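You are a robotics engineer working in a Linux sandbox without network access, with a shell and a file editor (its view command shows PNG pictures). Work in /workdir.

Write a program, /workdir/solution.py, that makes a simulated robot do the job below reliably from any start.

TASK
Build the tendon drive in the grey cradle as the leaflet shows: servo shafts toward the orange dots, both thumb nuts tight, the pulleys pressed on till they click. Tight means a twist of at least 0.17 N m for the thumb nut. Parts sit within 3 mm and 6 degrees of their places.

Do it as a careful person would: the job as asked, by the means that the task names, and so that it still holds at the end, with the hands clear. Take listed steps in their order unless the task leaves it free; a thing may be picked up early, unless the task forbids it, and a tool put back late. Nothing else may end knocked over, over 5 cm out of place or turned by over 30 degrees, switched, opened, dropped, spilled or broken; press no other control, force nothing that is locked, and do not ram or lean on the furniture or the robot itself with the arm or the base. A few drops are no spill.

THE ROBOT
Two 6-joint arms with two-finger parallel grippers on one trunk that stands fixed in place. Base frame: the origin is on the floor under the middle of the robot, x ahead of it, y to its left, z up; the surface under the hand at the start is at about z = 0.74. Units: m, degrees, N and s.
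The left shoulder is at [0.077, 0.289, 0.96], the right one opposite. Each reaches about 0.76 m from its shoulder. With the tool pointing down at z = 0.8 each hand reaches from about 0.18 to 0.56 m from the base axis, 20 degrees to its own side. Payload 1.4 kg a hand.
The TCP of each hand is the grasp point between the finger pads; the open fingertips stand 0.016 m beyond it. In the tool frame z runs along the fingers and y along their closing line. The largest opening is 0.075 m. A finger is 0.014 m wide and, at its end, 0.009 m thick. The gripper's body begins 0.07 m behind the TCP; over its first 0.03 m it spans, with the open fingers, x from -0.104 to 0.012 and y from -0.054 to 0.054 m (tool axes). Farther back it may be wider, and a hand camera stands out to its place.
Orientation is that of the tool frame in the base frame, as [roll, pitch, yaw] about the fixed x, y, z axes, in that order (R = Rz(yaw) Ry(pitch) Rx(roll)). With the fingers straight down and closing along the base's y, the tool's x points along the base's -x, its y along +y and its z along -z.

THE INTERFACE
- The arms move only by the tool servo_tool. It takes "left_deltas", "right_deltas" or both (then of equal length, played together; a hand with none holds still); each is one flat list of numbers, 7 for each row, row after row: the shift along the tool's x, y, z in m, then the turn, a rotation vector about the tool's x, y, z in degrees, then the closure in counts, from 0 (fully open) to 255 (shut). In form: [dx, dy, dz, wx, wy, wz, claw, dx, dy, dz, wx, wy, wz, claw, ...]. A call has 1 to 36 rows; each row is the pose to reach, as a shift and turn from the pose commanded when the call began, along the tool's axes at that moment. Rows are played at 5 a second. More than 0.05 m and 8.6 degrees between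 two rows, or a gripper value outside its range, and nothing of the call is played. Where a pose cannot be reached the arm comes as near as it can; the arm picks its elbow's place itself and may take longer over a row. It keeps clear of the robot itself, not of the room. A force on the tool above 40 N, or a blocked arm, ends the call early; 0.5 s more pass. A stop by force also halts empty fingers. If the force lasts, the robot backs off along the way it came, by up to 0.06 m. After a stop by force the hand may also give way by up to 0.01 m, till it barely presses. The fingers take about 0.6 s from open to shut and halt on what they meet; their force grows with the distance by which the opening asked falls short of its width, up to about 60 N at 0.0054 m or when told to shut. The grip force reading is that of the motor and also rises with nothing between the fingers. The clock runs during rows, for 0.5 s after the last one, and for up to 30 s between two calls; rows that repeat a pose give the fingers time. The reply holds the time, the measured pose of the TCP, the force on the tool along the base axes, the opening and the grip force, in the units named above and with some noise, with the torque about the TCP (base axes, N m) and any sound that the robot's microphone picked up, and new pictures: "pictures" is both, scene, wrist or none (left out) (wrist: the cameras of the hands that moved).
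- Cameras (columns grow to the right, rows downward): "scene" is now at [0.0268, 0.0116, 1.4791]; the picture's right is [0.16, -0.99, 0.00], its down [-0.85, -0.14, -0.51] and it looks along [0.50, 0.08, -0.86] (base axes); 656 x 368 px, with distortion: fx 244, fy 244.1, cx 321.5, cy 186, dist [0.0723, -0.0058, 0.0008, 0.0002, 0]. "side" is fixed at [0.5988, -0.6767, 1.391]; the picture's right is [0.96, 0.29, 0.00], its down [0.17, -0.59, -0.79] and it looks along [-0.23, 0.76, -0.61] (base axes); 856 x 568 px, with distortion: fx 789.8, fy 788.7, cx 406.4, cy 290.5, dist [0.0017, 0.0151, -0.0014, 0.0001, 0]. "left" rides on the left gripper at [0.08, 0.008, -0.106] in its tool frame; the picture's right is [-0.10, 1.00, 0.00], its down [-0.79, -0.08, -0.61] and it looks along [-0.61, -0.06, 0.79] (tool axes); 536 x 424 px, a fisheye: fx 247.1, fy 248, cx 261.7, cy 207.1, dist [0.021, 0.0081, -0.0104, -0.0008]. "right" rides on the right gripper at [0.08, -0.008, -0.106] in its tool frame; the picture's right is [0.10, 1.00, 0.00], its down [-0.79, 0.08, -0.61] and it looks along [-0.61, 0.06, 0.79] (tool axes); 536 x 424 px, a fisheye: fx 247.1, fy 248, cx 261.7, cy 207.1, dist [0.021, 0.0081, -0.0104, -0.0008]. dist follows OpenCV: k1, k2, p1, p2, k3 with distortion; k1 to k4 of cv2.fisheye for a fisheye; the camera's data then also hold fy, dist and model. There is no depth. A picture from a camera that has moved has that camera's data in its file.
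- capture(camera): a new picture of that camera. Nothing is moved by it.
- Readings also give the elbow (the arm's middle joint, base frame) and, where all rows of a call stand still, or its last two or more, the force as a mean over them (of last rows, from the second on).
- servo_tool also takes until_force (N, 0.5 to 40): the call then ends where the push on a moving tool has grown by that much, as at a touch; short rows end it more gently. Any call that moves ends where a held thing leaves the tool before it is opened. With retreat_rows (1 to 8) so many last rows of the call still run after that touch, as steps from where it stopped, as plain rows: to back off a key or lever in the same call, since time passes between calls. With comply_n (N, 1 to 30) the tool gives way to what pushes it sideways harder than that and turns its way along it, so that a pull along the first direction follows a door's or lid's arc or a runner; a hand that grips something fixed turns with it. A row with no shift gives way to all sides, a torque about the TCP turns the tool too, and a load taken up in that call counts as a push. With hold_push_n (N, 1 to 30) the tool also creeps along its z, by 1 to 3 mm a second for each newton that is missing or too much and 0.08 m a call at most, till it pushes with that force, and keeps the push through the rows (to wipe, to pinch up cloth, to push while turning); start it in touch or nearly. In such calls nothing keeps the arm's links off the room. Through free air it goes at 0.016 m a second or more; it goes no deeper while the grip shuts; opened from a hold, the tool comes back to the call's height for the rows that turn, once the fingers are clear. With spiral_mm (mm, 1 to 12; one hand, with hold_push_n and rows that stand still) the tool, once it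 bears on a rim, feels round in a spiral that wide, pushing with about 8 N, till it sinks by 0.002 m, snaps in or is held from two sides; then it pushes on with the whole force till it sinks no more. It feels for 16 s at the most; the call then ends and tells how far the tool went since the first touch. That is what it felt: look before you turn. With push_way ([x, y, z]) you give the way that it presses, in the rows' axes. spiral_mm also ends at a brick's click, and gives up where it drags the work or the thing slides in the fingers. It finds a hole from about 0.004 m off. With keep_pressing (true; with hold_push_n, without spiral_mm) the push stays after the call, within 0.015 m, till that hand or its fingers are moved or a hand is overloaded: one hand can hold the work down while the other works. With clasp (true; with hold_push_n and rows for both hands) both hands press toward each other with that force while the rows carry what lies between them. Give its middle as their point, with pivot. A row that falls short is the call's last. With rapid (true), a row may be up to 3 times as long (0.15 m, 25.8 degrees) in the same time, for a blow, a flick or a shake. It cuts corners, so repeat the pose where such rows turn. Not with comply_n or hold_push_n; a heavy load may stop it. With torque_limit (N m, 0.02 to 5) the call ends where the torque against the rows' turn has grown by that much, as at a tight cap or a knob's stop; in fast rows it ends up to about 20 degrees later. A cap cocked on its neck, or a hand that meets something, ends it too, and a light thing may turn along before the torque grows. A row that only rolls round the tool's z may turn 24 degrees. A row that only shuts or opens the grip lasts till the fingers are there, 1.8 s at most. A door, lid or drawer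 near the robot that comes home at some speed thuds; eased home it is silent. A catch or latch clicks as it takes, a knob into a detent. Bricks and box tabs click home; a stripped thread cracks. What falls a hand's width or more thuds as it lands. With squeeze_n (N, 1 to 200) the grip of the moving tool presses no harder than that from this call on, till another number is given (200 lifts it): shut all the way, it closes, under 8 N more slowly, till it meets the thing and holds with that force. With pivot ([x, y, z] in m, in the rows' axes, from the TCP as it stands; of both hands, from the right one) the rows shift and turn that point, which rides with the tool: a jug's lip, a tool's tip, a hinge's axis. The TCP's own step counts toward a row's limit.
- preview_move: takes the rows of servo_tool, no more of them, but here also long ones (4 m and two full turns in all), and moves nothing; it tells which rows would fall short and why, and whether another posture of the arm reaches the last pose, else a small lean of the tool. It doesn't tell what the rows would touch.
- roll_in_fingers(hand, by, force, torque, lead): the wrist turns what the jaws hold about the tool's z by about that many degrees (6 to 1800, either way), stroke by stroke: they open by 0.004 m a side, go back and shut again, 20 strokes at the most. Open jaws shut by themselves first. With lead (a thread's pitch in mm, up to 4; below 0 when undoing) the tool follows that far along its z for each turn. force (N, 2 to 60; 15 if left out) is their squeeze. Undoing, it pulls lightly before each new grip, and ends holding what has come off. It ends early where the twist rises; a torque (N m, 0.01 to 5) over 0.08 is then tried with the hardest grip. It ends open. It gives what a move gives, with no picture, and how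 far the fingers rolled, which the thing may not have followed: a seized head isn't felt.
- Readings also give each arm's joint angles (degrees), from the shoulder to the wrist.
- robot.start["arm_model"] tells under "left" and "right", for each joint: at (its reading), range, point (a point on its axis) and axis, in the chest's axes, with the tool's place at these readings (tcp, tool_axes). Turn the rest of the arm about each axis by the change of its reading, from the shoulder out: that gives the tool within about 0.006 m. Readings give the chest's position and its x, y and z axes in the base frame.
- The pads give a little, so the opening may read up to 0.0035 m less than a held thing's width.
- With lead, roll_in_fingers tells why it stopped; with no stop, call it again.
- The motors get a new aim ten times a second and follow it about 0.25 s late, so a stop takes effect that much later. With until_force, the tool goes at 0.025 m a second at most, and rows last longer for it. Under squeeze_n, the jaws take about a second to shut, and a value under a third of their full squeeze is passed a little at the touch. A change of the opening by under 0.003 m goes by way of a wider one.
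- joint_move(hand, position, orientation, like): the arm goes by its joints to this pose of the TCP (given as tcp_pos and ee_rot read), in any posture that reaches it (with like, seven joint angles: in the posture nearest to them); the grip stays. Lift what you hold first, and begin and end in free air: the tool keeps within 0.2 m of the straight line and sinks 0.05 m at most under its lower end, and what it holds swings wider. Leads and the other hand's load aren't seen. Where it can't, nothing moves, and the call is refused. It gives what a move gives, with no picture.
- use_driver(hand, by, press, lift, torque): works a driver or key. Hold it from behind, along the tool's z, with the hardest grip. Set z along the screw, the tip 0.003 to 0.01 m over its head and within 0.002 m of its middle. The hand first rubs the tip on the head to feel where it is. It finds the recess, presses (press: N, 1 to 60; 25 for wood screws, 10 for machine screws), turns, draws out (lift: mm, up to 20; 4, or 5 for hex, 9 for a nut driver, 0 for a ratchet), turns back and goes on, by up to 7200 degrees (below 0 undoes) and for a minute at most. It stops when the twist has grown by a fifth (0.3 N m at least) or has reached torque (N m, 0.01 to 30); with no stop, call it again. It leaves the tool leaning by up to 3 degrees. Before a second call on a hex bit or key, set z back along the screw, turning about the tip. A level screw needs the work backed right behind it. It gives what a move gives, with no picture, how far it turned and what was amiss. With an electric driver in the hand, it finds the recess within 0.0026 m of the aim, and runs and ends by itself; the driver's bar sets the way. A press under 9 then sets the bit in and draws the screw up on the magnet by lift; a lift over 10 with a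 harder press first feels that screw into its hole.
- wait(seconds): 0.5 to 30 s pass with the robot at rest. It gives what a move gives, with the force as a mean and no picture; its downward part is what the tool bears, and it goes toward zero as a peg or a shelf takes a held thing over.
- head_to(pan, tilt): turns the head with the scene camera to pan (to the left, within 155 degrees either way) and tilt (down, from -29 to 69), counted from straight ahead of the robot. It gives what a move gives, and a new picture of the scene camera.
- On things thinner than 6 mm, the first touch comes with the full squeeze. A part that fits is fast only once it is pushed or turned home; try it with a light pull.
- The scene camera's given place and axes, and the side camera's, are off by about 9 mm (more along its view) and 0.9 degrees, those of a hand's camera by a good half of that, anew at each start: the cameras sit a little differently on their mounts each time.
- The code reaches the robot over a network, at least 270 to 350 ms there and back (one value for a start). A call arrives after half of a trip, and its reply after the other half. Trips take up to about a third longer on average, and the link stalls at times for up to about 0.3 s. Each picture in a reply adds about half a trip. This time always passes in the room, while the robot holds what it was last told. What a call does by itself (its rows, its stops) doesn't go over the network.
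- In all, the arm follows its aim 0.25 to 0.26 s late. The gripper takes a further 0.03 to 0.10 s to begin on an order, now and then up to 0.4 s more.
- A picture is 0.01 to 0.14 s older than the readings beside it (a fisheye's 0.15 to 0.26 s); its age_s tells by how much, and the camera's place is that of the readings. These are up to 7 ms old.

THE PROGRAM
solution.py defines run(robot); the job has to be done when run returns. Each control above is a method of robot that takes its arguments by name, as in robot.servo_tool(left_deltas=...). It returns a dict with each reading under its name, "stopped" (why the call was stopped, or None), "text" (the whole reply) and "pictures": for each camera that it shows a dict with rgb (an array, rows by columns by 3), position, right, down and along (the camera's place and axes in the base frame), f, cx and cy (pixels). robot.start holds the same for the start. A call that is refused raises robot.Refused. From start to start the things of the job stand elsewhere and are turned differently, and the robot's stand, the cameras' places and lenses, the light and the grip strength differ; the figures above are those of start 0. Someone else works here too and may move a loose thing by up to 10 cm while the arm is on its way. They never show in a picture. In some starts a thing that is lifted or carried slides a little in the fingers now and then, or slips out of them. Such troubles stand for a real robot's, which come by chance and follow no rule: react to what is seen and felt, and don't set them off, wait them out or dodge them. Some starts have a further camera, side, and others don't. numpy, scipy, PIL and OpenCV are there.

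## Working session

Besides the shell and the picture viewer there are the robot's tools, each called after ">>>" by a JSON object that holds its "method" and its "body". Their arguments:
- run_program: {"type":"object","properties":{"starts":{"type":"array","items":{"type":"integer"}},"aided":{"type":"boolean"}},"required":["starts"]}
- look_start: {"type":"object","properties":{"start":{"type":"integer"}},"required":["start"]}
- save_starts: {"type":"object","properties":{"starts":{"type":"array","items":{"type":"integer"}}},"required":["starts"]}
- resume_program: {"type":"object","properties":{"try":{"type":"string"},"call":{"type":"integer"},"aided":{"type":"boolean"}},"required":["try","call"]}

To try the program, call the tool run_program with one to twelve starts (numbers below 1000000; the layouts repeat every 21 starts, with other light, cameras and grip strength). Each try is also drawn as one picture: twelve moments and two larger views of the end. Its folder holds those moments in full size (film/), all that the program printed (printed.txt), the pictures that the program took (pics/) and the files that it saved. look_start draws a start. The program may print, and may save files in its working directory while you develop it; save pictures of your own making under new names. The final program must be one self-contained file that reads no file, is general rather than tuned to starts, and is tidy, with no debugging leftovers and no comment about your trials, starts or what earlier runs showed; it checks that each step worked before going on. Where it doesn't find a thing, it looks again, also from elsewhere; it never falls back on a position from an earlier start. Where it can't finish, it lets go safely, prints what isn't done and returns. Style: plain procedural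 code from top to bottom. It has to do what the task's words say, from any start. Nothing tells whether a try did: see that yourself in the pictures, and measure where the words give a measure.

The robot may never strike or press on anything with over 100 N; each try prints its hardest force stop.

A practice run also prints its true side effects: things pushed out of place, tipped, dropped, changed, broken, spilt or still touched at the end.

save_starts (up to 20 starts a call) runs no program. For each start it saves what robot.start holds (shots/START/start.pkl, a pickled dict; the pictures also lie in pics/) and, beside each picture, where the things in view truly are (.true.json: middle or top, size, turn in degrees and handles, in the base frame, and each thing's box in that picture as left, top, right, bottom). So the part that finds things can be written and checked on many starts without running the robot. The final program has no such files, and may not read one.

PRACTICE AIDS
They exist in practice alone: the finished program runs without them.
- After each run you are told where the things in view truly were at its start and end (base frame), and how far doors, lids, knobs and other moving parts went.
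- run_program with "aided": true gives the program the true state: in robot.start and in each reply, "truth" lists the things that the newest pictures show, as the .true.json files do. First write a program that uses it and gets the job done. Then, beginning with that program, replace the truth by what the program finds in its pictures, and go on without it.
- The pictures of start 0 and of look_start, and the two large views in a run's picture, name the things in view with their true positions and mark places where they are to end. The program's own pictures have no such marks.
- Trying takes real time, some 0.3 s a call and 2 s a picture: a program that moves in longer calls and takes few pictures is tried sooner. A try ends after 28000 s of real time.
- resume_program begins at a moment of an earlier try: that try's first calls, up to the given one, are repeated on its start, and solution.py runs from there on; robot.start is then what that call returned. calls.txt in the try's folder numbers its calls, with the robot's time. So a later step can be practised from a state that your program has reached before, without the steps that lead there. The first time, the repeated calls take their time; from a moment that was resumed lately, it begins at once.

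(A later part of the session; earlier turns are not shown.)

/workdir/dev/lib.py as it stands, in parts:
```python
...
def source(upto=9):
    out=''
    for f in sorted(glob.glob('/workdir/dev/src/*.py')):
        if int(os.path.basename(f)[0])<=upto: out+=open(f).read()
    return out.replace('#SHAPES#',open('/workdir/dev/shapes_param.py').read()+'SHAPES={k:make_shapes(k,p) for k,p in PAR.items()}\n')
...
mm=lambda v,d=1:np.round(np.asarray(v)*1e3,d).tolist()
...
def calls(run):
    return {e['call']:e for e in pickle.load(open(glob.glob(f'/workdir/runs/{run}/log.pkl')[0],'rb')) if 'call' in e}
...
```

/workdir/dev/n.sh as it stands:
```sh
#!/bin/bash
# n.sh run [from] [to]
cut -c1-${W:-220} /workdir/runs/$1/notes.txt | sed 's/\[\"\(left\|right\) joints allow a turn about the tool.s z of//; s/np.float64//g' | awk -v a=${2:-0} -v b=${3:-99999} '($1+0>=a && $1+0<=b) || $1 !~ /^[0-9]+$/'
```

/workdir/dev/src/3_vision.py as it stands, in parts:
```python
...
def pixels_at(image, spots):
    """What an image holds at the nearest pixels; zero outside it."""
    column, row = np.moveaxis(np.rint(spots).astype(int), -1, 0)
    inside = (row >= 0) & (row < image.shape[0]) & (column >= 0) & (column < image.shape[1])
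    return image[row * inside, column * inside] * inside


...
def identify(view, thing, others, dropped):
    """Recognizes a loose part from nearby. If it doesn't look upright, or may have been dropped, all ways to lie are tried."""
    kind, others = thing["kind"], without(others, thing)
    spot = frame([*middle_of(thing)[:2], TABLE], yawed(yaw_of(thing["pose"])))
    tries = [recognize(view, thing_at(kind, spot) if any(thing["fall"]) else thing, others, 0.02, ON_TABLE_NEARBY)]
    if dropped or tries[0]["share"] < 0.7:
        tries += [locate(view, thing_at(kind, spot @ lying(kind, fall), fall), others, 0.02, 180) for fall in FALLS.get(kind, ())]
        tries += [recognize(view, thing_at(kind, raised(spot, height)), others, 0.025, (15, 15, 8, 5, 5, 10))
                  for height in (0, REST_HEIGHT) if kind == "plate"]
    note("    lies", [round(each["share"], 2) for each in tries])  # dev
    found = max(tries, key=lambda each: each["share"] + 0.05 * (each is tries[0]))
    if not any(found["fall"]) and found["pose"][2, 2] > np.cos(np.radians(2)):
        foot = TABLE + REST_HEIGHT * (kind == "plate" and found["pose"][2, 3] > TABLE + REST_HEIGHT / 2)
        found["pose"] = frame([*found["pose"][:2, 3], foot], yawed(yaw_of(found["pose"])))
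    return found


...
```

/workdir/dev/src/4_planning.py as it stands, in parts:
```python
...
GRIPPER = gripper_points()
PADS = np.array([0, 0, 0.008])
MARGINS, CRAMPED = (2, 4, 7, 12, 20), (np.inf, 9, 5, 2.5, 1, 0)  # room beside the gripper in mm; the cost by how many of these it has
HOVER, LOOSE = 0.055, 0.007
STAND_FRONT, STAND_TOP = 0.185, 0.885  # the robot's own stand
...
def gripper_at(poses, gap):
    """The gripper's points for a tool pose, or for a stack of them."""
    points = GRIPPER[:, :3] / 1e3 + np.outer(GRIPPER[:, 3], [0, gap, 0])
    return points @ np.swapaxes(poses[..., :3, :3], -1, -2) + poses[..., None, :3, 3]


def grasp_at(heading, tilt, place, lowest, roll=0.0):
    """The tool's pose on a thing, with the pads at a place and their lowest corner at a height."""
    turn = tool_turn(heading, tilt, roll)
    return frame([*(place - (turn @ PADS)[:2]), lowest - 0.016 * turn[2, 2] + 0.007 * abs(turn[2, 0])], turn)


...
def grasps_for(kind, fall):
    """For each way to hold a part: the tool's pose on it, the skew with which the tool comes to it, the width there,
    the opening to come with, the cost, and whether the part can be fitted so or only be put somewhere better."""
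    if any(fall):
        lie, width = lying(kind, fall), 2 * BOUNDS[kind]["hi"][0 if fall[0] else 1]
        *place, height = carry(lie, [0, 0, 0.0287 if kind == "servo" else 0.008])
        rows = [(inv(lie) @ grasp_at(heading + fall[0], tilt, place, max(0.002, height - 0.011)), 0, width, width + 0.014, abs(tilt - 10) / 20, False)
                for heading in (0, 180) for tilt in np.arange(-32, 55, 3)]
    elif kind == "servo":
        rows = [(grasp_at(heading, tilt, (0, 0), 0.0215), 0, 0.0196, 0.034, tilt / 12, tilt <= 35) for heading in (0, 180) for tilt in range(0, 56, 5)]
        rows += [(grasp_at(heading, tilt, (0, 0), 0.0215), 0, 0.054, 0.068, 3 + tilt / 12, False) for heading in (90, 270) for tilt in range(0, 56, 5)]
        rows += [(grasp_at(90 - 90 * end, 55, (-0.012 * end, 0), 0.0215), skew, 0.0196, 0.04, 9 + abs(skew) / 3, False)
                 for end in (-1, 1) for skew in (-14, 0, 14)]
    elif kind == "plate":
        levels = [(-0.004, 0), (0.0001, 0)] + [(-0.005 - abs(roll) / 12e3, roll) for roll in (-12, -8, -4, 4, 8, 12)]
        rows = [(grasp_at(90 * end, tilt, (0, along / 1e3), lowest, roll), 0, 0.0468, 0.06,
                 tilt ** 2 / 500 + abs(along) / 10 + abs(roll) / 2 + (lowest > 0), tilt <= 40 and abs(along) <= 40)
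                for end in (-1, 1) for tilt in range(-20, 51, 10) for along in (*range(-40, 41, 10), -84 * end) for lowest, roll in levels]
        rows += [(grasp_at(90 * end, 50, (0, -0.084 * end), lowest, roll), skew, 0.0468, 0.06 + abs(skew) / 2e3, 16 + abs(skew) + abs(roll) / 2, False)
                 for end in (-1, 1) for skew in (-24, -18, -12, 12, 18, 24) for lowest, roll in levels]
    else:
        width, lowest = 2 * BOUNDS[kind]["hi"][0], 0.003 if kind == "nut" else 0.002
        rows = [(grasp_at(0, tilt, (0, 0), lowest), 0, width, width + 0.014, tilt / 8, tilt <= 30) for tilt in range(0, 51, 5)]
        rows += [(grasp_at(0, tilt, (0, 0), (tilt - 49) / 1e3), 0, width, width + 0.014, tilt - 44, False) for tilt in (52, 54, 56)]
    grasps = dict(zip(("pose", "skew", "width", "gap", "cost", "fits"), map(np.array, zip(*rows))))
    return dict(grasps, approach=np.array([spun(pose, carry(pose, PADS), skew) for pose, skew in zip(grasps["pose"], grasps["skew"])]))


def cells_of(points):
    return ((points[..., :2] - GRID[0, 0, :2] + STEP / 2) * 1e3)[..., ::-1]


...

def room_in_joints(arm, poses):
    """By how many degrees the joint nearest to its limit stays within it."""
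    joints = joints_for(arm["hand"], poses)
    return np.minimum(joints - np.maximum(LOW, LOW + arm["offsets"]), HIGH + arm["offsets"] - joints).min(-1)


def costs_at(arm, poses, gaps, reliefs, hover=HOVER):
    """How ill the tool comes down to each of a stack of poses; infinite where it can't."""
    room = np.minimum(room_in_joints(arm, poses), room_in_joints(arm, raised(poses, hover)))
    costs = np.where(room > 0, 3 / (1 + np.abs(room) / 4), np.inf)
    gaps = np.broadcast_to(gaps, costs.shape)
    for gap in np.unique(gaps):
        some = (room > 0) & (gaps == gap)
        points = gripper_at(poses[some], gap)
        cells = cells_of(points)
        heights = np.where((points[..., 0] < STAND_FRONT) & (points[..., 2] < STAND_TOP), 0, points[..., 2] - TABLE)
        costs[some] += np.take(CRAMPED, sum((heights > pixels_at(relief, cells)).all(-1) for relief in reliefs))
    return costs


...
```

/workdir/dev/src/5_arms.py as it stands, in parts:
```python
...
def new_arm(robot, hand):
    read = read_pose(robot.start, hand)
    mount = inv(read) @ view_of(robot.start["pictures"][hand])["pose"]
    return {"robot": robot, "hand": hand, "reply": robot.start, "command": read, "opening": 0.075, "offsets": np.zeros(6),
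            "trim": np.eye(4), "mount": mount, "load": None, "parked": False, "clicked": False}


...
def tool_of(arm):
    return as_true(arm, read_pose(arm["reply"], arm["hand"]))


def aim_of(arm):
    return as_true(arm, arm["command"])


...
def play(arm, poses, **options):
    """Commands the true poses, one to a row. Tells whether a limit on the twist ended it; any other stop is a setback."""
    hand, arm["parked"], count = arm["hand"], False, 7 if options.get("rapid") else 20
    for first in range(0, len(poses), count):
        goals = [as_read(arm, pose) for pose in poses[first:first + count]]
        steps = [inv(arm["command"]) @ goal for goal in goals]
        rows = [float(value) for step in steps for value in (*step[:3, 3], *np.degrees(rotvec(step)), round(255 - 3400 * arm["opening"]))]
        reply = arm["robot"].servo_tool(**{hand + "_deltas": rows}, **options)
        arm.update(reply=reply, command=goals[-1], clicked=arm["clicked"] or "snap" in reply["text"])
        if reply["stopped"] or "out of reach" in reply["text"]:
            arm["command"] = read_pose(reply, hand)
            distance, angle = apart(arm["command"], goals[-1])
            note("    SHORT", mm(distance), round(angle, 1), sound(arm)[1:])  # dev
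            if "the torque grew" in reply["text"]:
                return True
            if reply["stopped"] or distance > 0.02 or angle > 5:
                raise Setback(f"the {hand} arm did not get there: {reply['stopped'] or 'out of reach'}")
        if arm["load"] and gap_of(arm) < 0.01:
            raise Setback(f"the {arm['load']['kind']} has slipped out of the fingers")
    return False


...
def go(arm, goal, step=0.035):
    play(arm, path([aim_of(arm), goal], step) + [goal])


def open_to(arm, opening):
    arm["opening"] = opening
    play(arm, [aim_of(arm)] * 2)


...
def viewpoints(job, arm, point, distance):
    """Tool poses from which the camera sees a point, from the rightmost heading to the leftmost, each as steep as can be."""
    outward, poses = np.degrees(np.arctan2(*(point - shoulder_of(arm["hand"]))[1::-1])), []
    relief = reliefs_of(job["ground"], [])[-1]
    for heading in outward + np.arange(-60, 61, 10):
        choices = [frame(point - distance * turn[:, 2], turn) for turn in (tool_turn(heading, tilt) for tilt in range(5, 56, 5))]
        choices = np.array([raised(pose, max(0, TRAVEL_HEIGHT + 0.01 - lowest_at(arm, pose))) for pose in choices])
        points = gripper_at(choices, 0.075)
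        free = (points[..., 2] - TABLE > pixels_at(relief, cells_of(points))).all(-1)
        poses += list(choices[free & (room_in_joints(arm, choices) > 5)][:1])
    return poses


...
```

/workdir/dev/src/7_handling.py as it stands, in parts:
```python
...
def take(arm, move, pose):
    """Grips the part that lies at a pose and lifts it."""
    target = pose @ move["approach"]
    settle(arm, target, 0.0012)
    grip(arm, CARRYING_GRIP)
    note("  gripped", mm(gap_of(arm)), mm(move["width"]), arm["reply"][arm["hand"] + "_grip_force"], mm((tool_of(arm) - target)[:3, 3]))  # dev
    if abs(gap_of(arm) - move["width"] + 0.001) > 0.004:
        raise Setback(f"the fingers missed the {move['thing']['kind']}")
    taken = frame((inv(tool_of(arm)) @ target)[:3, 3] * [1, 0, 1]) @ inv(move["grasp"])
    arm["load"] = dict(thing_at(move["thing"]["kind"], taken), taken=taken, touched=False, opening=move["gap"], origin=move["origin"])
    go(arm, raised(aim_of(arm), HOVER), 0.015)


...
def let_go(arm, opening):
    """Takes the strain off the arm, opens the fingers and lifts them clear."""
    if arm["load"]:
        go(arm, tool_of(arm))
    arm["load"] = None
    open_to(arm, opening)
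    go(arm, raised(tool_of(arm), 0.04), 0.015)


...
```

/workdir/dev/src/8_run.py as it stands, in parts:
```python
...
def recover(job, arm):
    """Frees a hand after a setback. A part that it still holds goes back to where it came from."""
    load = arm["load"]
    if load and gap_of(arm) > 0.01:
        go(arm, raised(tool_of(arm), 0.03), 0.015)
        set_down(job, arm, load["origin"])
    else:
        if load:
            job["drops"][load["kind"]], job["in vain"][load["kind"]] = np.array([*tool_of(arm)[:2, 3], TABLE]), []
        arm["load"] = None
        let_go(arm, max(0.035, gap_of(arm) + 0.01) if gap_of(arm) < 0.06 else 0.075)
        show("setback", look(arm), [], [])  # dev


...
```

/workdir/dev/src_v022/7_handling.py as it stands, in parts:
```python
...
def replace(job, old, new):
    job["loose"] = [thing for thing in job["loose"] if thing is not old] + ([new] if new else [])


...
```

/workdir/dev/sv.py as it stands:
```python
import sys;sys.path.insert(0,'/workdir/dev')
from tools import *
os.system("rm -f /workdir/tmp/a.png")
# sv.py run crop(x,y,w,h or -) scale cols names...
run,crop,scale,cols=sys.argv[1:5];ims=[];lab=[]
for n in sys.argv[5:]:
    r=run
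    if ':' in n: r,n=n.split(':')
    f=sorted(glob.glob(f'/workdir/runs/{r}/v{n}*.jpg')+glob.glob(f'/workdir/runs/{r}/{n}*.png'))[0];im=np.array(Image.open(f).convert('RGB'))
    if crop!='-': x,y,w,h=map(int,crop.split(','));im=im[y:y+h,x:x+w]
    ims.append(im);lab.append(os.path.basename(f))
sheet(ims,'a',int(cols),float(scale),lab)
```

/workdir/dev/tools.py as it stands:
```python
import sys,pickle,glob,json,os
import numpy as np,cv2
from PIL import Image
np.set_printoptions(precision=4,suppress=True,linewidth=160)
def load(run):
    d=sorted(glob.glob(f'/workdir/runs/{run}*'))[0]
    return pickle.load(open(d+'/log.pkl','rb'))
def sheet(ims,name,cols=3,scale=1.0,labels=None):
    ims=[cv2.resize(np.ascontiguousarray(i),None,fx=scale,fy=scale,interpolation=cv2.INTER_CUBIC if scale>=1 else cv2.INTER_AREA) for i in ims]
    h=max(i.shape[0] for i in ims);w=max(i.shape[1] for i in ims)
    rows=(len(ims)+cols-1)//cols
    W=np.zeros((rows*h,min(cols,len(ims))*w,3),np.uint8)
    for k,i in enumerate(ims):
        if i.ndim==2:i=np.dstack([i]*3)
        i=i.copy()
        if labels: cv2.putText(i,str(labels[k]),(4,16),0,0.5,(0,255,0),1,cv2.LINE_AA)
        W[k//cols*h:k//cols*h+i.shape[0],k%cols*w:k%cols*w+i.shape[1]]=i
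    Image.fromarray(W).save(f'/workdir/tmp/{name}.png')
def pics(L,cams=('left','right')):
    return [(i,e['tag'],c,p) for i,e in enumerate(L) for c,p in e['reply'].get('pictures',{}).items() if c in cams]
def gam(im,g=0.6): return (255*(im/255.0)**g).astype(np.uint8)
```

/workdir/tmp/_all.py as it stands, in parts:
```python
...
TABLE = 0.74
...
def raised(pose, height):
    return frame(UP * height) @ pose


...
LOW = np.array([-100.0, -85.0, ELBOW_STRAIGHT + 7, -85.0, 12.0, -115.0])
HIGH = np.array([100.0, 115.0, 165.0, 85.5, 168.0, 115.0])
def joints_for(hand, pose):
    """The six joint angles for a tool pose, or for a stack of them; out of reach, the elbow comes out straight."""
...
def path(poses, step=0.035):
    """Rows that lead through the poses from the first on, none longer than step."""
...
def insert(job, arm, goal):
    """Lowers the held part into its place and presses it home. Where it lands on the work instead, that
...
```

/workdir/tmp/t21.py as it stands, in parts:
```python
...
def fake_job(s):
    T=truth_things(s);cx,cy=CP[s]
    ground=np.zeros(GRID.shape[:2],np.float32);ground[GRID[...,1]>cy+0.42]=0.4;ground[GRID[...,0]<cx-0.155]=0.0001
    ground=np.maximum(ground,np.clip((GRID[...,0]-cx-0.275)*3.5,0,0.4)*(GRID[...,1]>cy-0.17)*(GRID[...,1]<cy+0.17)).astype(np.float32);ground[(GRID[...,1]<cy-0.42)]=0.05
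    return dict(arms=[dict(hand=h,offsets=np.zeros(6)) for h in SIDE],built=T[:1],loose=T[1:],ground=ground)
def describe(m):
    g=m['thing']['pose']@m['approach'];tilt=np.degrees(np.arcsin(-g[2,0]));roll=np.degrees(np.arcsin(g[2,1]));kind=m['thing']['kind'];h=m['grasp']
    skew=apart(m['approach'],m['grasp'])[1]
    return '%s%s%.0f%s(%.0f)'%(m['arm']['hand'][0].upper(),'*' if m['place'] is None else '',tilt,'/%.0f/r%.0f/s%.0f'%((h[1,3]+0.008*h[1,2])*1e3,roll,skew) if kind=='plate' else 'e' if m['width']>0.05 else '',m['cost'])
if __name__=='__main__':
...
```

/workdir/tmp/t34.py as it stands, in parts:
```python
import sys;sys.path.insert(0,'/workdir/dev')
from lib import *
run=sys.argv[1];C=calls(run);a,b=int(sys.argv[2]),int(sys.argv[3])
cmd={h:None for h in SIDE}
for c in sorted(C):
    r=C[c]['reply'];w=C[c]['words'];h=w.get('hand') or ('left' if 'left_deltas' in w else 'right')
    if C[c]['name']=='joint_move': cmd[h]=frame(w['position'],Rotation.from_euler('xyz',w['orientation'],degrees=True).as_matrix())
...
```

View /workdir/tmp/a.png

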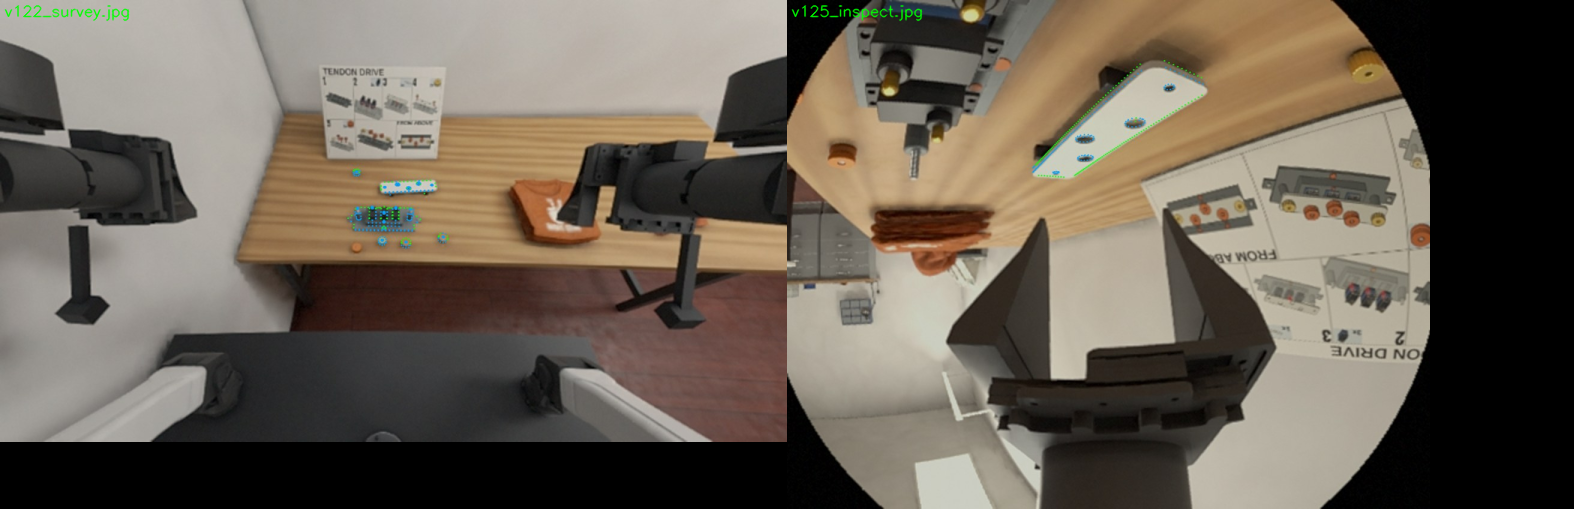

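```bash
cd /workdir && W=170 dev/n.sh 024_start33 505 596; W=170 dev/n.sh 024_start33 640 680
```

```text
505 994s   sight 0.6 0.72 [-0.  -0.1  0. ] [-0. -0.  0.] ERR [-2.3  0.4  0. ] true [-121. -173.    0.] tilt 0
506 996s     settled 1 [-0.3  0.1  0.3] 0.15
507 997s   gripped 26.7 28.1 30.7 [-0.3  0.1  0.4]
508 999s CHECKPOINT held
510 1004s     work 0.95 [ 1.9 -1.6  0.5] [-0.  -0.1 -0.1]
510 1004s     load [0.72, 0.71, 0.71, 0.71] [-0.2  0.1 -1. ] [0. 0. 0.] gap 26.6 ERR [ 0.2  0.1 -0.3] true [ 15. -41.  84.] tilt 1
512 1007s     work 0.95 [-0.4 -0.3 -0.1] [-0.  -0.  -0.1]
512 1007s     load [0.54, 0.53, 0.51, 0.54] [-0.2  0.1 -1.1] [0.  0.1 0. ] gap 26.6 ERR [-0.   0.3 -0.3] true [  7. -40.  58.] tilt 1
514 1010s     settled 2 [ 0.2 -0.9 -0.4] 0.1
514 1010s     lined [ 0.2 -0.9  9.6] [ 0.1 -0.1 -0. ] F [-1.5, 0.1, 0.2] 
516 1014s     landed [-0.2 -0.3  5. ] [-0.1 -0.3 -0.1] F [-12.3, -5.5, 1.5] 
517 1018s     pressed [-0.4 -0.6 -0.6] [ 0.1  0.1 -0.2] F [1.1, -0.2, 14.4] 
519 1022s     work 0.96 [-0.   1.8 -0.2] [ 0.1 -0.   0.1]
519 1022s     load [0.21] [-2.3 -0.  -0. ] [-0.  -0.1  0. ] gap 26.6 ERR [-0.7  2.1  4.8] true [ 10. -38.  50.] tilt 6
519 1022s     stuck [ 0.1 -0.   5.9] [-0.6 -0.  -0.2] F [-0.2, 0.7, 0.1] 
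524 1029s     settled 4 [ 0.7  0.3 -2.2] 0.39
524 1029s     lined [0.7 0.3 7.8] [ 0.2 -0.  -0.3] F [1.0, 0.7, -0.5] 
526 1032s     landed [-0.1 -1.6  3.7] [-0.2 -0.2 -0.3] F [-9.0, -4.8, 1.9] 
527 1036s     pressed [-0.2 -2.   1.3] [-0.2 -0.5 -0.3] F [-0.9, -0.2, 17.1] 
529 1040s     work 0.95 [-0.5  0.5  0.6] [ 0.1 -0.   0.1]
529 1040s     load [0.06] [1.6 0.  0. ] [-0.   0.1  0. ] gap 26.6 ERR [ 0.7 -1.6  6.7] true [ 10. -38.  49.] tilt 5
529 1040s     stuck [ 0.1 -0.   6.7] [-0.  -0.  -0.1] F [-3.5, -0.6, 0.6] 
534 1047s     settled 4 [0.9 0.2 2.4] 0.4
534 1047s     lined [ 0.9  0.3 12.4] [ 0.2  0.3 -0.2] F [10.8, 6.1, 0.0] 
536 1051s     landed [ 0.6 -0.2  6.3] [-0.2 -0.  -0.2] F [1.2, 1.0, 2.1] 
537 1054s     pressed [-0.6 -1.4  3.2] [-0.2 -0.4 -0.2] F [-1.6, -0.8, 17.6] 
539 1058s     work 0.95 [-0.1 -0.  -0.1] [0. 0. 0.]
539 1058s     load [0.23] [-2.7 -0.1 -0. ] [ 0.  -0.4  0. ] gap 26.6 ERR [-0.8  2.5  5.9] true [ 10. -38.  49.] tilt 5
539 1058s     stuck [ 0.2 -0.   5.9] [-0.3 -0.  -0.1] F [-0.2, 0.8, 2.4] 
542 1063s     settled 2 [ 0.   1.  -0.2] 0.23
542 1063s     lined [ 0.6 -0.9  9.8] [ 0.1  0.1 -0.2] F [1.9, 1.8, -0.4] 
544 1066s     landed [ 0.2 -0.8  5.7] [-0.1  0.3  0.1] F [-5.0, -2.4, 1.8] 
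545 1070s     pressed [-0.5 -1.8  2.4] [-0.4 -0.4  0.1] F [-1.6, 0.9, 17.5] 
547 1074s     work 0.9 [-0.6  0.5  0.2] [ 0.  -0.   0.1]
547 1074s     load [0.24] [-2.7 -0.1 -0. ] [ 0.  -0.3  0. ] gap 26.6 ERR [-0.9  2.4  5.9] true [ 10. -38.  49.] tilt 5
547 1074s     stuck [ 0.1 -0.2  5.9] [-0.2 -0.   0.1] F [1.5, 1.2, 2.4] 
550 1079s     settled 2 [ 0.4 -0.6  0.2] 0.35
550 1079s     lined [-0.1  0.4 10.2] [-0.3  0.1 -0.1] F [-6.5, -3.1, 0.8] 
552 1082s     landed [-0.3 -0.2  5.7] [-0.  -0.  -0.1] F [-7.9, -3.0, 3.6] 
553 1086s     pressed [-2.1  0.5  2.6] [-0.3 -0.4  0.1] F [-6.6, -3.5, 17.0] 
555 1090s     work 0.96 [ 0.3 -0.2 -0.2] [-0.  0. -0.]
555 1090s     load [0.24] [-2.7 -0.1 -0. ] [ 0.  -0.5  0. ] gap 26.6 ERR [-0.7  2.5  5.9] true [ 10. -38.  49.] tilt 5
555 1090s     stuck [ 0.3 -0.1  5.9] [-0.2 -0.1 -0.2] F [-2.5, -0.2, 1.3] 
560 1097s     settled 4 [-1.1  0.1 -0.4] 0.08
560 1097s     lined [-0.1  1.2  9.6] [-0.   0.1  0. ] F [9.2, 3.9, -0.5] 
562 1100s     landed [-0.2  0.3  5.5] [-0.7 -0.2 -0.2] F [-4.7, -2.9, 2.4] 
563 1104s     pressed [-0.6 -1.3  2.7] [-0.4 -0.5 -0.2] F [0.6, 0.9, 18.3] 
565 1108s     work 0.95 [ 0.4 -0.7  0.2] [ 0.   0.  -0.1]
565 1108s     load [0.24] [-2.9 -0.1 -0. ] [ 0.  -0.7  0. ] gap 26.6 ERR [-0.8  2.7  6.2] true [ 10. -38.  49.] tilt 4
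565 1108s     stuck [ 0.2 -0.   6.2] [-0.3 -0.  -0.2] F [-2.6, -1.6, 1.0] 
569 1114s     settled 3 [0.5 0.4 0.2] 0.23
569 1114s     lined [-0.5  0.5 10.2] [0.2 0.1 0.1] F [4.4, 2.0, -0.5] 
571 1118s     landed [-0.3  0.3  5.9] [ 0.2 -0.1 -0.1] F [-2.6, -1.8, 3.1] 
572 1122s     pressed [-0.3 -2.2  3.1] [ 0.3 -0.6 -0.1] F [2.0, 1.7, 18.9] 
574 1126s     work 0.96 [ 0.1  0.2 -0.1] [-0.1  0.  -0. ]
574 1126s     load [0.25] [-2.8 -0.  -0. ] [ 0.  -0.8  0. ] gap 26.6 ERR [-0.8  2.6  6. ] true [ 10. -38.  49.] tilt 4
574 1126s     stuck [ 0.3 -0.2  6. ] [ 0.2 -0.2 -0.2] F [0.7, 1.2, 1.7] 
579 1133s     settled 4 [0.6 1.4 2.2] 0.48
579 1133s     lined [ 1.3 -2.2 12.2] [ 0.4  0.2 -0.1] F [2.5, 1.9, 1.0] 
581 1136s     landed [ 0.8 -1.2  6.4] [0.1 0.4 0.1] F [0.2, 0.6, 2.9] 
582 1140s     pressed [-0.3 -2.3  3.1] [ 0.1 -0.1  0.1] F [-2.2, 0.9, 17.3] 
584 1144s     work 0.77 [-0.7  0.8 -0.1] [ 0.1 -0.3  0.1]
584 1144s     load [0.26] [-2.9 -0.1 -0. ] [ 0.  -0.8  0. ] gap 26.6 ERR [-1.2  2.1  5.8] true [ 10. -38.  49.] tilt 2
584 1144s     stuck [-0.1 -0.6  5.8] [0.4 0.3 0.1] F [-0.8, 0.8, 1.2] 
589 1151s     settled 4 [-0.1  0.4  1.6] 0.12
589 1151s     lined [-1.   3.  11.6] [ 0.1  0.1 -0. ] F [-2.3, -2.3, -0.1] 
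591 1154s     landed [-1.9  0.9  5. ] [-0.3 -0.  -0.2] F [-12.6, -6.2, 2.7] click
592 1158s     pressed [-1.2 -0.8  2.4] [-0.  -0.7 -0.1] F [0.3, 0.7, 18.2] click
596 1164s     work 0.97 [ 0.3 -1.  -0.5] [-0.1  0.1 -0. ]
596 1164s   check 0.93 [-0.  -0.1  0.1] [0.2 0.7 0. ] ERR [-0.  0.  0.] true [ 10. -38.  49.] tilt 0
596 1164s CHECKPOINT pulley
641 1252s   sight 0.71 0.79 [-0.1 -0.7 -0. ] [-0.1 -0.4 -0.1] ERR [-4.   0.2 -0.1] true [-32. 195.   0.] tilt 0
642 1253s     settled 1 [ 0.9 -0.5 -0.3] 0.16
643 1254s   gripped 26.7 28.1 28.6 [ 0.6 -0.4 -0. ]
644 1256s CHECKPOINT held
646 1260s     work 0.95 [0.9 1.3 0.5] [ 0.  -0.   0.2]
646 1260s     load [0.85, 0.88, 0.06, 0.79] [-0.1 -0.1 -0.1] [ 0.1  0.2 -0. ] gap 26.6 ERR [ 0.1 -0.3  0.7] true [11. 40. 82.] tilt 0
648 1264s     work 0.96 [0.4 0.1 0.2] [-0.   0.   0.1]
648 1264s     load [0.82, 0.83, 0.05, 0.58] [-0.1 -0.1  0. ] [ 0.   0.1 -0. ] gap 26.6 ERR [ 0.  -0.   0.9] true [ 9. 39. 60.] tilt 0
651 1268s     settled 3 [ 0.7  0.4 -0.4] 0.42
651 1268s     lined [0.8 0.3 9.6] [-0.3  0.2  0.1] F [2.5, -1.6, -0.8] 
653 1272s     landed [ 3.6 -1.   6.7] [-0.9  0.2  0. ] F [2.4, -0.3, 3.3] 
654 1276s     pressed [2.7 0.5 3.6] [-0.3  0.1  0.1] F [0.2, 0.8, 18.1] 
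656 1280s     work 0.95 [ 0.4 -1.1  0.3] [-0.1 -0.   0. ]
656 1280s     load [0.89] [ 0.6 -0.1  0. ] [ 0.  -0.6 -0. ] gap 26.6 ERR [ 0.8  0.2 -0.8] true [13. 36. 56.] tilt 0
656 1280s     stuck [ 3.8 -1.9  6.2] [-0.6  0.   0.4] F [-0.5, -1.2, 2.1] 
661 1288s     settled 4 [-1.9  2.  -0.3] 0.54
661 1288s     lined [-3.2  3.   9.7] [ 0.4 -0.1  0.3] F [0.2, -0.1, 0.0] 
663 1291s     landed [-1.9  1.9  6.1] [ 0.1 -0.2 -0.1] F [-0.1, 0.1, 3.0] 
664 1295s     pressed [-3.8  2.3  3.1] [ 0.4 -0.2 -0.2] F [-5.6, 3.2, 17.7] 
666 1299s     work 0.94 [-0.7 -0.   0.1] [ 0.1  0.  -0.1]
666 1299s     load [0.83] [ 0.1 -0.1  0. ] [ 0.  -0.6 -0. ] gap 26.6 ERR [ 0.9  0.9 -1. ] true [ 7. 38. 56.] tilt 0
666 1299s     stuck [-2.1  1.   6. ] [ 0.3 -0.4 -0.1] F [0.2, -0.4, 2.0] 
671 1306s     settled 4 [-0.8 -0.6  0.2] 0.32
671 1306s     lined [-0.4 -0.6 10.2] [ 0.1 -0.1 -0.3] F [-1.8, 1.1, -1.0] 
673 1310s     landed [0.9 2.  0.1] [ 0.2 -0.3  0.1] F [12.5, -5.7, 1.5] click
674 1314s     pressed [-1.7  2.7 -3.2] [ 0.4 -0.5  0. ] F [0.7, -0.4, 16.0] click
678 1320s     work 0.97 [-0.4  0.3 -0.7] [ 0.  0. -0.]
678 1320s   check 0.95 [0.  0.4 0.2] [ 0.3  0.4 -0. ] ERR [-0.  0.  0.] true [10. 38. 49.] tilt 0
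680 1326s CHECKPOINT end
```

```bash
cd /workdir && W=170 dev/n.sh 024_start29 66 90; python3 tmp/t34.py 024_start29 70 86 | cut -c1-200
```

```text
67 174s     settled 4 [-1.8 -1.  -2.4] 0.11
68 176s   gripped 18.7 19.6 31.8 [-1.5 -1.9 -0.7]
69 178s CHECKPOINT held
71 182s     work 0.87 [-0.6 -0.5 -0.3] [-0.1  0.  -0.1]
71 182s     load [0.23, 0.21, 0.26, 0.24] [-0.   0.1 -0.3] [-0.1 -0.3 -0.1] gap 18.8 ERR [ 0.6 -0.1 16.8] true [-1. 36. 31.] tilt 15
73 186s     work 0.85 [-0.6 -1.2  0.6] [-0.1  0.  -0.1]
73 186s     load [0.17, 0.17, 0.23, 0.26] [0.1 0.1 5.2] [ 0.  -0.2 -0. ] gap 18.8 ERR [-1.1  0.5 21.3] true [ 5. 33. 26.] tilt 7
77 192s     settled 4 [ 0.1 -3.3  9.9] 0.9
77 192s     lined [ 0.4 -3.8 32. ] [-0.7 -0.4 -0.3] F [-3.6, -0.7, 8.2] 
79 196s     landed [-0.2 -4.4 31.9] [-0.8 -0.5 -0.3] F [-4.8, 1.9, 7.6] 
80 197s     work 0.86 [ 0.5 -0.4  0.9] [-0.1 -0.1 -0.1]
80 197s     load [0.5] [ 1.  -0.1  0. ] [-0.1  0.   0.1] gap 18.8 ERR [-1.1  0.5  0.9] true [ 2. 33. 24.] tilt 1
80 197s     stuck [ 1.2 -4.9 18.9] [-1.  -0.6 -0.2] F [-3.5, 1.7, 8.0] 
82 201s     settled 1 [-0.1  0.7  0.5] 0.23
82 201s     lined [-0.9  1.9 22.5] [ 0.1  0.2 -0.1] F [-1.2, 1.3, -1.8] 
84 205s     landed [-1.9  0.2  8.9] [-0.1  0.5 -0.2] F [-2.2, 1.0, -0.8] 
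85 207s     pressed [-2.7 -0.9  1.3] [-0.3  0.  -0.3] F [3.1, -1.3, 5.4] 
89 212s     work 0.8 [ 0.4  2.5 -1.6] [0.1 0.  0.2]
89 212s   check 0.62 [-0.2 -0.2 -0.2] [-0.4  0.1  1.1] ERR [0. 0. 0.] true [ 0. 38.  6.] tilt 0
89 212s CHECKPOINT servo
70 servo l 11 cmd [29.1 64.1 41.4 58.4 98.1 26.9] read [29.2 65.1 39.6 59.5 98.  26.9] [533.0, 40.0, 824.0] [-3.4, 1.6, -0.2] 
71 servo l 1 cmd [29.1 64.1 41.4 58.4 98.1 26.9] read [29.2 65.1 39.6 59.5 98.  26.9] [533.0, 40.0, 824.0] [-2.3, 2.2, -0.7] 
72 servo l 2 cmd [28.9 63.7 45.3 54.1 98.3 27.1] read [29.  64.2 43.  55.4 98.  27. ] [538.0, 39.0, 818.0] [10.2, -7.1, 2.2] 
73 servo l 1 cmd [28.9 63.7 45.3 54.1 98.3 27.1] read [29.1 64.2 43.  55.4 98.  27. ] [537.0, 39.0, 817.0] [2.1, -1.7, 1.4] 
74 servo l 2 cmd [28.7 65.3 46.  53.1 98.5 26.7] read [29.1 62.8 46.6 53.2 97.8 27. ] [534.0, 39.0, 814.0] [2.3, -3.0, 5.2] 
75 servo l 2 cmd [28.5 66.8 44.3 54.6 98.9 26.6] read [29.1 64.2 43.9 55.3 97.8 27. ] [534.0, 39.0, 813.0] [-1.7, -1.0, 6.5] 
76 servo l 2 cmd [28.3 66.8 45.3 53.6 98.9 26.6] read [29.1 64.  44.4 54.9 97.8 26.9] [534.0, 40.0, 813.0] [0.2, -1.2, 8.2] 
77 servo l 2 cmd [28.3 66.8 45.7 53.  98.9 26.6] read [29.1 64.  44.3 54.9 97.8 26.9] [534.0, 40.0, 813.0] [-3.6, -0.7, 8.2] 
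78 servo l 4 cmd [28.3 67.1 47.  51.6 98.9 26.6] read [29.1 63.5 45.4 54.1 97.8 26.9] [534.0, 40.0, 813.0] [1.4, -4.0, 11.8] 
79 servo l 5 cmd [28.9 66.3 46.  54.2 98.1 26.9] read [29.1 63.6 45.2 54.3 97.7 27. ] [533.0, 39.0, 813.0] [-4.8, 1.9, 7.6] 
80 servo l 1 cmd [28.9 66.3 46.  54.2 98.1 26.9] read [29.1 63.6 45.2 54.3 97.7 27. ] [533.0, 39.0, 813.0] [-3.5, 1.7, 8.0] 
81 servo l 6 cmd [29.2 63.4 43.5 56.2 97.8 27. ] read [29.3 63.9 44.  56.1 97.8 27.2] [530.0, 39.0, 815.0] [-1.8, 0.6, -1.9] 
82 servo l 2 cmd [28.7 63.2 43.6 56.6 98.4 26.7] read [28.9 63.8 43.8 56.6 98.3 26.7] [532.0, 45.0, 817.0] [-1.2, 1.3, -1.8] 
83 servo l 5 cmd [29.  63.3 45.5 54.6 98.5 27. ] read [29.1 63.6 45.  55.2 98.2 26.8] [532.0, 43.0, 813.0] [2.1, -1.1, 0.8] 
84 servo l 6 cmd [28.9 65.  45.4 56.1 98.2 26.9] read [29.  64.8 44.9 54.9 98.  26.8] [531.0, 43.0, 803.0] [-2.2, 1.0, -0.8] 
85 servo l 6 cmd [28.9 66.2 48.2 52.9 98.1 26.8] read [29.1 63.9 48.3 51.7 98.  26.8] [530.0, 43.0, 796.0] [3.1, -1.3, 5.4] 
86 servo l 2 cmd [29.1 63.9 48.4 51.6 98.  26.8] read [29.1 63.7 48.7 51.3 98.  26.8] [530.0, 42.0, 797.0] [-1.7, 2.0, -0.3] 
```

```bash
cd /workdir && python3 dev/sv.py 024_start29 250,100,600,500 0.8 3 071 073 080; cat tmp/t31.py; grep -h "load \[" runs/02[2-4]*/notes.txt | awk '{print}' | grep -o "ERR \[[^]]*\]" | tr -d '[]' | awk '{z=$4; if (z>2.5||z<-2.5) print z}' | tr '\n' ' '
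```

```text
import sys;sys.path.insert(0,'/workdir/dev')
from lib import *
for run in sys.argv[1:]:
    C=calls(run);k=min(c for c in C if 'left the tool' in C[c]['reply']['text'])
    print('==',run,k)
    for c in range(k-3,k+2):
        if c not in C: continue
        r=C[c]['reply'];w=C[c]['words'];h='left' if 'left_deltas' in w else 'right'
        print(c,C[c]['name'],len(w.get(h+'_deltas',[]))//7,r.get('time_s'),r.get(h+'_tcp_pos'),r.get(h+'_ee_rot'),r.get(h+'_finger_gap'),r.get(h+'_grip_force'),[l[:200] for l in r['text'].split('\n') if not any(l.startswith(x) for x in ('time_s','left_','right_','chest','head','left j','right j'))])
-4.8 3.4 3. 2.6 2.6 2.7 5.6 3.1 -5.6 -4.7 3. 3.2 3.6 2.9 3. 2.6 3.5 16.8 21.3 2.9 2.7 7.9 4.8 6.7 5.9 5.9 5.9 6.2 6. 5.8 2.6 
```

View /workdir/tmp/a.png

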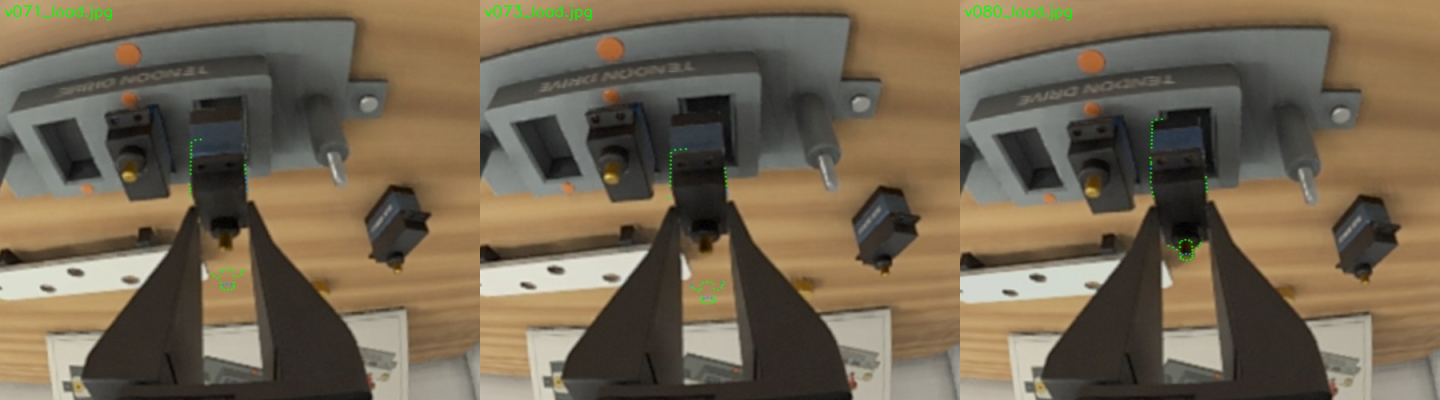

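```bash
cd /workdir && cp -r dev/src dev/src_v024 && python3 - <<'E'
import re
def sub(f,a,b,n=1):
    p='/workdir/dev/src/'+f;s=open(p).read();assert s.count(a)>=1,(f,a);assert n==0 or s.count(a)==n,(f,a,s.count(a));open(p,'w').write(s.replace(a,b))
# planning
sub('4_planning.py','''def room_in_joints(arm, poses):
    """By how many degrees the joint nearest to its limit stays within it."""
    joints = joints_for(arm["hand"], poses)
    return np.minimum(joints - np.maximum(LOW, LOW + arm["offsets"]), HIGH + arm["offsets"] - joints).min(-1)


def costs_at(arm, poses, gaps, reliefs, hover=HOVER):
    """How ill the tool comes down to each of a stack of poses; infinite where it can't."""
    room = np.minimum(room_in_joints(arm, poses), room_in_joints(arm, raised(poses, hover)))
    costs = np.where(room > 0, 3 / (1 + np.abs(room) / 4), np.inf)
    gaps = np.broadcast_to(gaps, costs.shape)
    for gap in np.unique(gaps):
        some = (room > 0) & (gaps == gap)
        points = gripper_at(poses[some], gap)
        cells = cells_of(points)
        heights = np.where((points[..., 0] < STAND_FRONT) & (points[..., 2] < STAND_TOP), 0, points[..., 2] - TABLE)
        costs[some] += np.take(CRAMPED, sum((heights > pixels_at(relief, cells)).all(-1) for relief in reliefs))
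    return costs
''','''def strain_at(arm, poses):
    """The cost of poses to the joints: infinite beyond a limit, and high where the elbow is so straight that the arm wobbles."""
    joints = joints_for(arm["hand"], poses)
    room = np.minimum(joints - np.maximum(LOW, LOW + arm["offsets"]), HIGH + arm["offsets"] - joints).min(-1)
    return np.where(room > 0, 3 / (1 + np.abs(room) / 4) + np.interp(joints[..., 2], (24, 32, 38, 46), (13, 6, 2.5, 0)), np.inf)


def costs_at(arm, poses, gaps, reliefs, hover=HOVER):
    """How ill the tool comes down to each of a stack of poses; infinite where it can't."""
    costs = (strain_at(arm, poses) + strain_at(arm, raised(poses, hover))) / 2
    for failed in arm["failed"]:
        costs += 4 * (np.abs((poses - failed) * [1, 1, 1, 15]).max((-1, -2)) < 0.3)
    gaps = np.broadcast_to(gaps, costs.shape)
    for gap in np.unique(gaps):
        some = np.isfinite(costs) & (gaps == gap)
        points = gripper_at(poses[some], gap)
        cells = cells_of(points)
        heights = np.where((points[..., 0] < STAND_FRONT) & (points[..., 2] < STAND_TOP), 0, points[..., 2] - TABLE)
        heights = np.maximum(heights - HEADROOM, np.minimum(heights, 0.001))
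        costs[some] += np.take(CRAMPED, sum((heights > pixels_at(relief, cells)).all(-1) for relief in reliefs))
    return costs
''')
sub('4_planning.py','''PADS = np.array([0, 0, 0.008])
''','''HEADROOM = 0.006 * (GRIPPER[:, 2] < -44)  # kept over things by the points that are far from the fingertips
PADS = np.array([0, 0, 0.008])
''')
sub('4_planning.py','''        rows += [(grasp_at(90 * end, 50, (0, -0.084 * end), lowest, roll), skew, 0.0468, 0.06 + abs(skew) / 2e3, 16 + abs(skew) + abs(roll) / 2, False)
                 for end in (-1, 1) for skew in (-24, -18, -12, 12, 18, 24) for lowest, roll in levels]
''','')
sub('5_arms.py','''"load": None, "parked": False, "clicked": False}''','''"load": None, "parked": False, "clicked": False, "failed": []}''')
sub('5_arms.py','''            if reply["stopped"] or distance > 0.02 or angle > 5:''','''            if reply["stopped"] and "blocked" not in reply["text"] or distance > 0.02 or angle > 5:''')
sub('5_arms.py','''def open_to(arm, opening):''','''def rise(arm, height):
    """Lifts the tool straight up by a height, or as far as the joints allow."""
    poses = np.array([raised(tool_of(arm), step) for step in np.linspace(0, height, 9)])
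    go(arm, poses[np.cumprod(np.isfinite(strain_at(arm, poses[1:]))).sum()], 0.015)


def open_to(arm, opening):''')
sub('5_arms.py','''(room_in_joints(arm, choices) > 5)''','''(strain_at(arm, choices) < 2.5)''')
sub('7_handling.py','''    go(arm, raised(aim_of(arm), HOVER), 0.015)''','''    rise(arm, HOVER)''')
sub('7_handling.py','''    go(arm, raised(tool_of(arm), 0.04), 0.015)''','''    rise(arm, 0.04)''')
sub('8_run.py','''        go(arm, raised(tool_of(arm), 0.03), 0.015)''','''        rise(arm, 0.03)''')
sub('3_vision.py','''others, 0.02, 180) for fall''','''others, 0.035, 180) for fall''')
E
sed -i "s/dict(hand=h,offsets=np.zeros(6))/dict(hand=h,offsets=np.zeros(6),failed=[])/" tmp/t21.py
python3 - <<'E'
s=open('/workdir/tmp/t21.py').read()
s=s.replace("""    return '%s%s%.0f%s(%.0f)'%(""","""    e=[joints_for(m['arm']['hand'],raised(p,0.02))[2] for p in (g,m['goal']@m['grasp'])]
    return '%s%s%.0f%s(%.0f%s)'%(""").replace("""else '',m['cost'])""","""else '',m['cost'],''.join(' %s%.0f'%(n,x) for n,x in zip('ab',e) if x<40))""")
open('/workdir/tmp/t21.py','w').write(s)
E
(python3 tmp/t21.py 0 1 2 3 4 5 6 7 8 9 10 > tmp/o1.txt &  python3 tmp/t21.py 11 12 13 14 15 16 17 18 19 20 > tmp/o2.txt; wait); cat tmp/o1.txt tmp/o2.txt
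```

```text
0 | se L5(1) L-0(6) L25(8) | pl L*-20/10/r-12/s0(20 a35) L10/20/r0/s0(6) | nu R-0(3) R25(8 b39) | pu R-0(3) R25(5) R*45(12) L10(3) 24s
1 | se L10(1) L25(8) R*-0(13) L15(7) | pl L40/20/r8/s0(15) | nu R10(4) L30(9) | pu R20(4) R30(5) R*35(10) L-0(2) 28s
2 | se R5(1) L-0(6) L*20(13) R-0(6) | pl L40/20/r8/s0(15) | nu R20(6) L*40(12) L-0(3) | pu R-0(2) L-0(2) R15(4) 30s
3 | se L15(2) R10(8) L*-0(13) L10(7) | pl R40/-20/r0/s0(8) | nu R*45(13) L5(3) R*56(19) R5(3) | pu R-0(2) L20(4) R*45(13) L15(4) 32s
4 | se L10(2) L5(9) R*-0(13) L15(7) | pl R*50/-84/r0/s0(23 a37) L-20/10/r0/s0(7) | nu L-0(3) R*45(13) R10(4) | pu R20(4) R25(5) R*54(14 a40) L-0(2) 35s
5 | se L5(1) L*5(12) R-0(6) L*-0(13) L-0(6) | pl L40/10/r0/s0(8) | nu R-0(3) L5(5) | pu L-0(2) R-0(2) R20(4) 5s
6 | se L-0(1) L-0(6) L*-0(12) L-0(6) | pl L10/20/r0/s0(5) | nu L-0(3) R30(7) | pu L-0(2) L-0(3) L30(5) 4s
7 | se R5(1) L35(8) L*-0(12) R-0(6) | pl L20/20/r0/s0(6) | nu R25(6) R*50(12) L-0(3) | pu R-0(2) R-0(2) R25(5) 14s
8 | se L30(3) L20(7) L35(8) | pl FAIL | nu L20(7 b39) L*56(22 a35) R15(7 b37) | pu R25(5) R30(7) R30(7) 17s
9 | se L5(2) L15(3) L*45(15) L10(6) | pl L*-10/0/r-12/s0(17) L10/20/r0/s0(6) | nu R10(4) L30(10) | pu L10(3) R25(5) L*56(15) L-0(2) 24s
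10 | se L-0(1) L-0(6) L-0(6) | pl L10/20/r0/s0(7) | nu L-0(3) L20(6) | pu L-0(2) L10(4) L25(5) 4s
11 | se L-0(1) L*40(14) L-0(6) L*55(21 a37) L-0(6) | pl L40/20/r8/s0(15) | nu L5(4) L15(6) | pu L-0(2) L-0(2) L20(4) 13s
12 | se R15(2) R10(7) L*45(15) L10(7) | pl L*49/20/r8/s0(20) L10/20/r0/s0(8) | nu R5(4) L20(6) | pu R-0(2) L-0(2) R15(4) 17s
13 | se L-0(1) L-0(6) L*20e(14) L-0(6) | pl L10/20/r0/s0(5) | nu R-0(3) L-0(4) | pu R-0(2) L10(3) R10(3) 7s
14 | se R15(2) L*-0(13) L10(7) L*5(13) R10(6) | pl L*49/10/r8/s0(20) L10/20/r0/s0(8) | nu L5(4) R25(6) | pu R-0(2) R-0(3) R25(5) 24s
15 | se L-0(1) L-0(6) L5(6) | pl L40/20/r4/s0(14) | nu L-0(3) L15(5) | pu R-0(2) R-0(2) R25(5) 17s
16 | se L15(2) L10(7) L*40e(17) L25(8) | pl R*49/10/r-8/s0(22 a37) R10/-20/r0/s0(8) | nu R5(3) R*56(17) L5(3) | pu R-0(2) L-0(2) R15(4) 21s
17 | se L-0(1) L*-0(12) L-0(6) L*45(14) L-0(6) | pl R40/-20/r-8/s0(17) | nu R5(4) L20(6) | pu L-0(2) R20(4) R30(5) 16s
18 | se L-0(1) L-0(6) L-0(7) | pl L10/20/r0/s0(5) | nu L-0(3) R-0(3) | pu R-0(2) R30(5) FAIL 13s
19 | se L-0(1) L-0(7) L*-0(12) L-0(6) | pl R10/-20/r0/s0(5) | nu L-0(3) L-0(3) | pu L-0(2) R-0(2) L10(3) 5s
20 | se L-0(1) L*-0(12) L-0(6) L*20e(14) L-0(6) | pl L30/20/r0/s0(8) | nu R5(5) R*30(11) L-0(3) | pu L-0(2) L-0(2) L-0(2) 14s
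```

```bash
cd /workdir && cat > tmp/t37.py <<'E'
import sys;sys.path.insert(0,'/workdir/dev')
from lib import *
for run in sorted(glob.glob('/workdir/runs/02[0-4]*/log.pkl')):
    run=run.split('/')[3];C=calls(run);S=[]
    for c in sorted(C):
        for t in C[c]['reply'].get('truth',[]):
            if t['name']=='plate rest':
                k=(tuple(mm(t['centre'],0)),round(t['yaw']))
                if not S or S[-1]!=k: S.append(k);last=t
    print(run,S)
print(last)
E
python3 tmp/t37.py | cut -c1-220
```

```text
020_start15 [((575.0, 0.0, 747.0), -89)]
021_start5 [((576.0, -49.0, 747.0), -57)]
022_start13 [((501.0, 52.0, 747.0), -88)]
022_start15 [((575.0, 0.0, 747.0), -89)]
022_start18 [((510.0, 67.0, 747.0), -88)]
022_start2 [((581.0, 0.0, 747.0), -90)]
022_start6 [((563.0, 197.0, 747.0), -59)]
022_start7 [((542.0, 94.0, 747.0), -72)]
023_start21 [((610.0, 54.0, 747.0), -95)]
023_start25 [((671.0, 80.0, 747.0), -114)]
023_start29 [((667.0, -85.0, 747.0), -85)]
023_start30 [((619.0, 150.0, 747.0), -93)]
023_start33 [((666.0, 19.0, 747.0), -67)]
023_start35 [((615.0, -6.0, 747.0), -84)]
024_start21 [((610.0, 54.0, 747.0), -95)]
024_start25 [((671.0, 80.0, 747.0), -114)]
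024_start29 [((667.0, -85.0, 747.0), -85)]
024_start30 [((619.0, 150.0, 747.0), -93)]
024_start33 [((666.0, 19.0, 747.0), -67)]
024_start35 [((615.0, -6.0, 747.0), -84)]
{'name': 'plate rest', 'centre': [0.615, -0.006, 0.747], 'size': [0.134, 0.06, 0.014], 'yaw': -84.0, 'tilt': 0, 'foot_top_z': [0.74, 0.754]}
```

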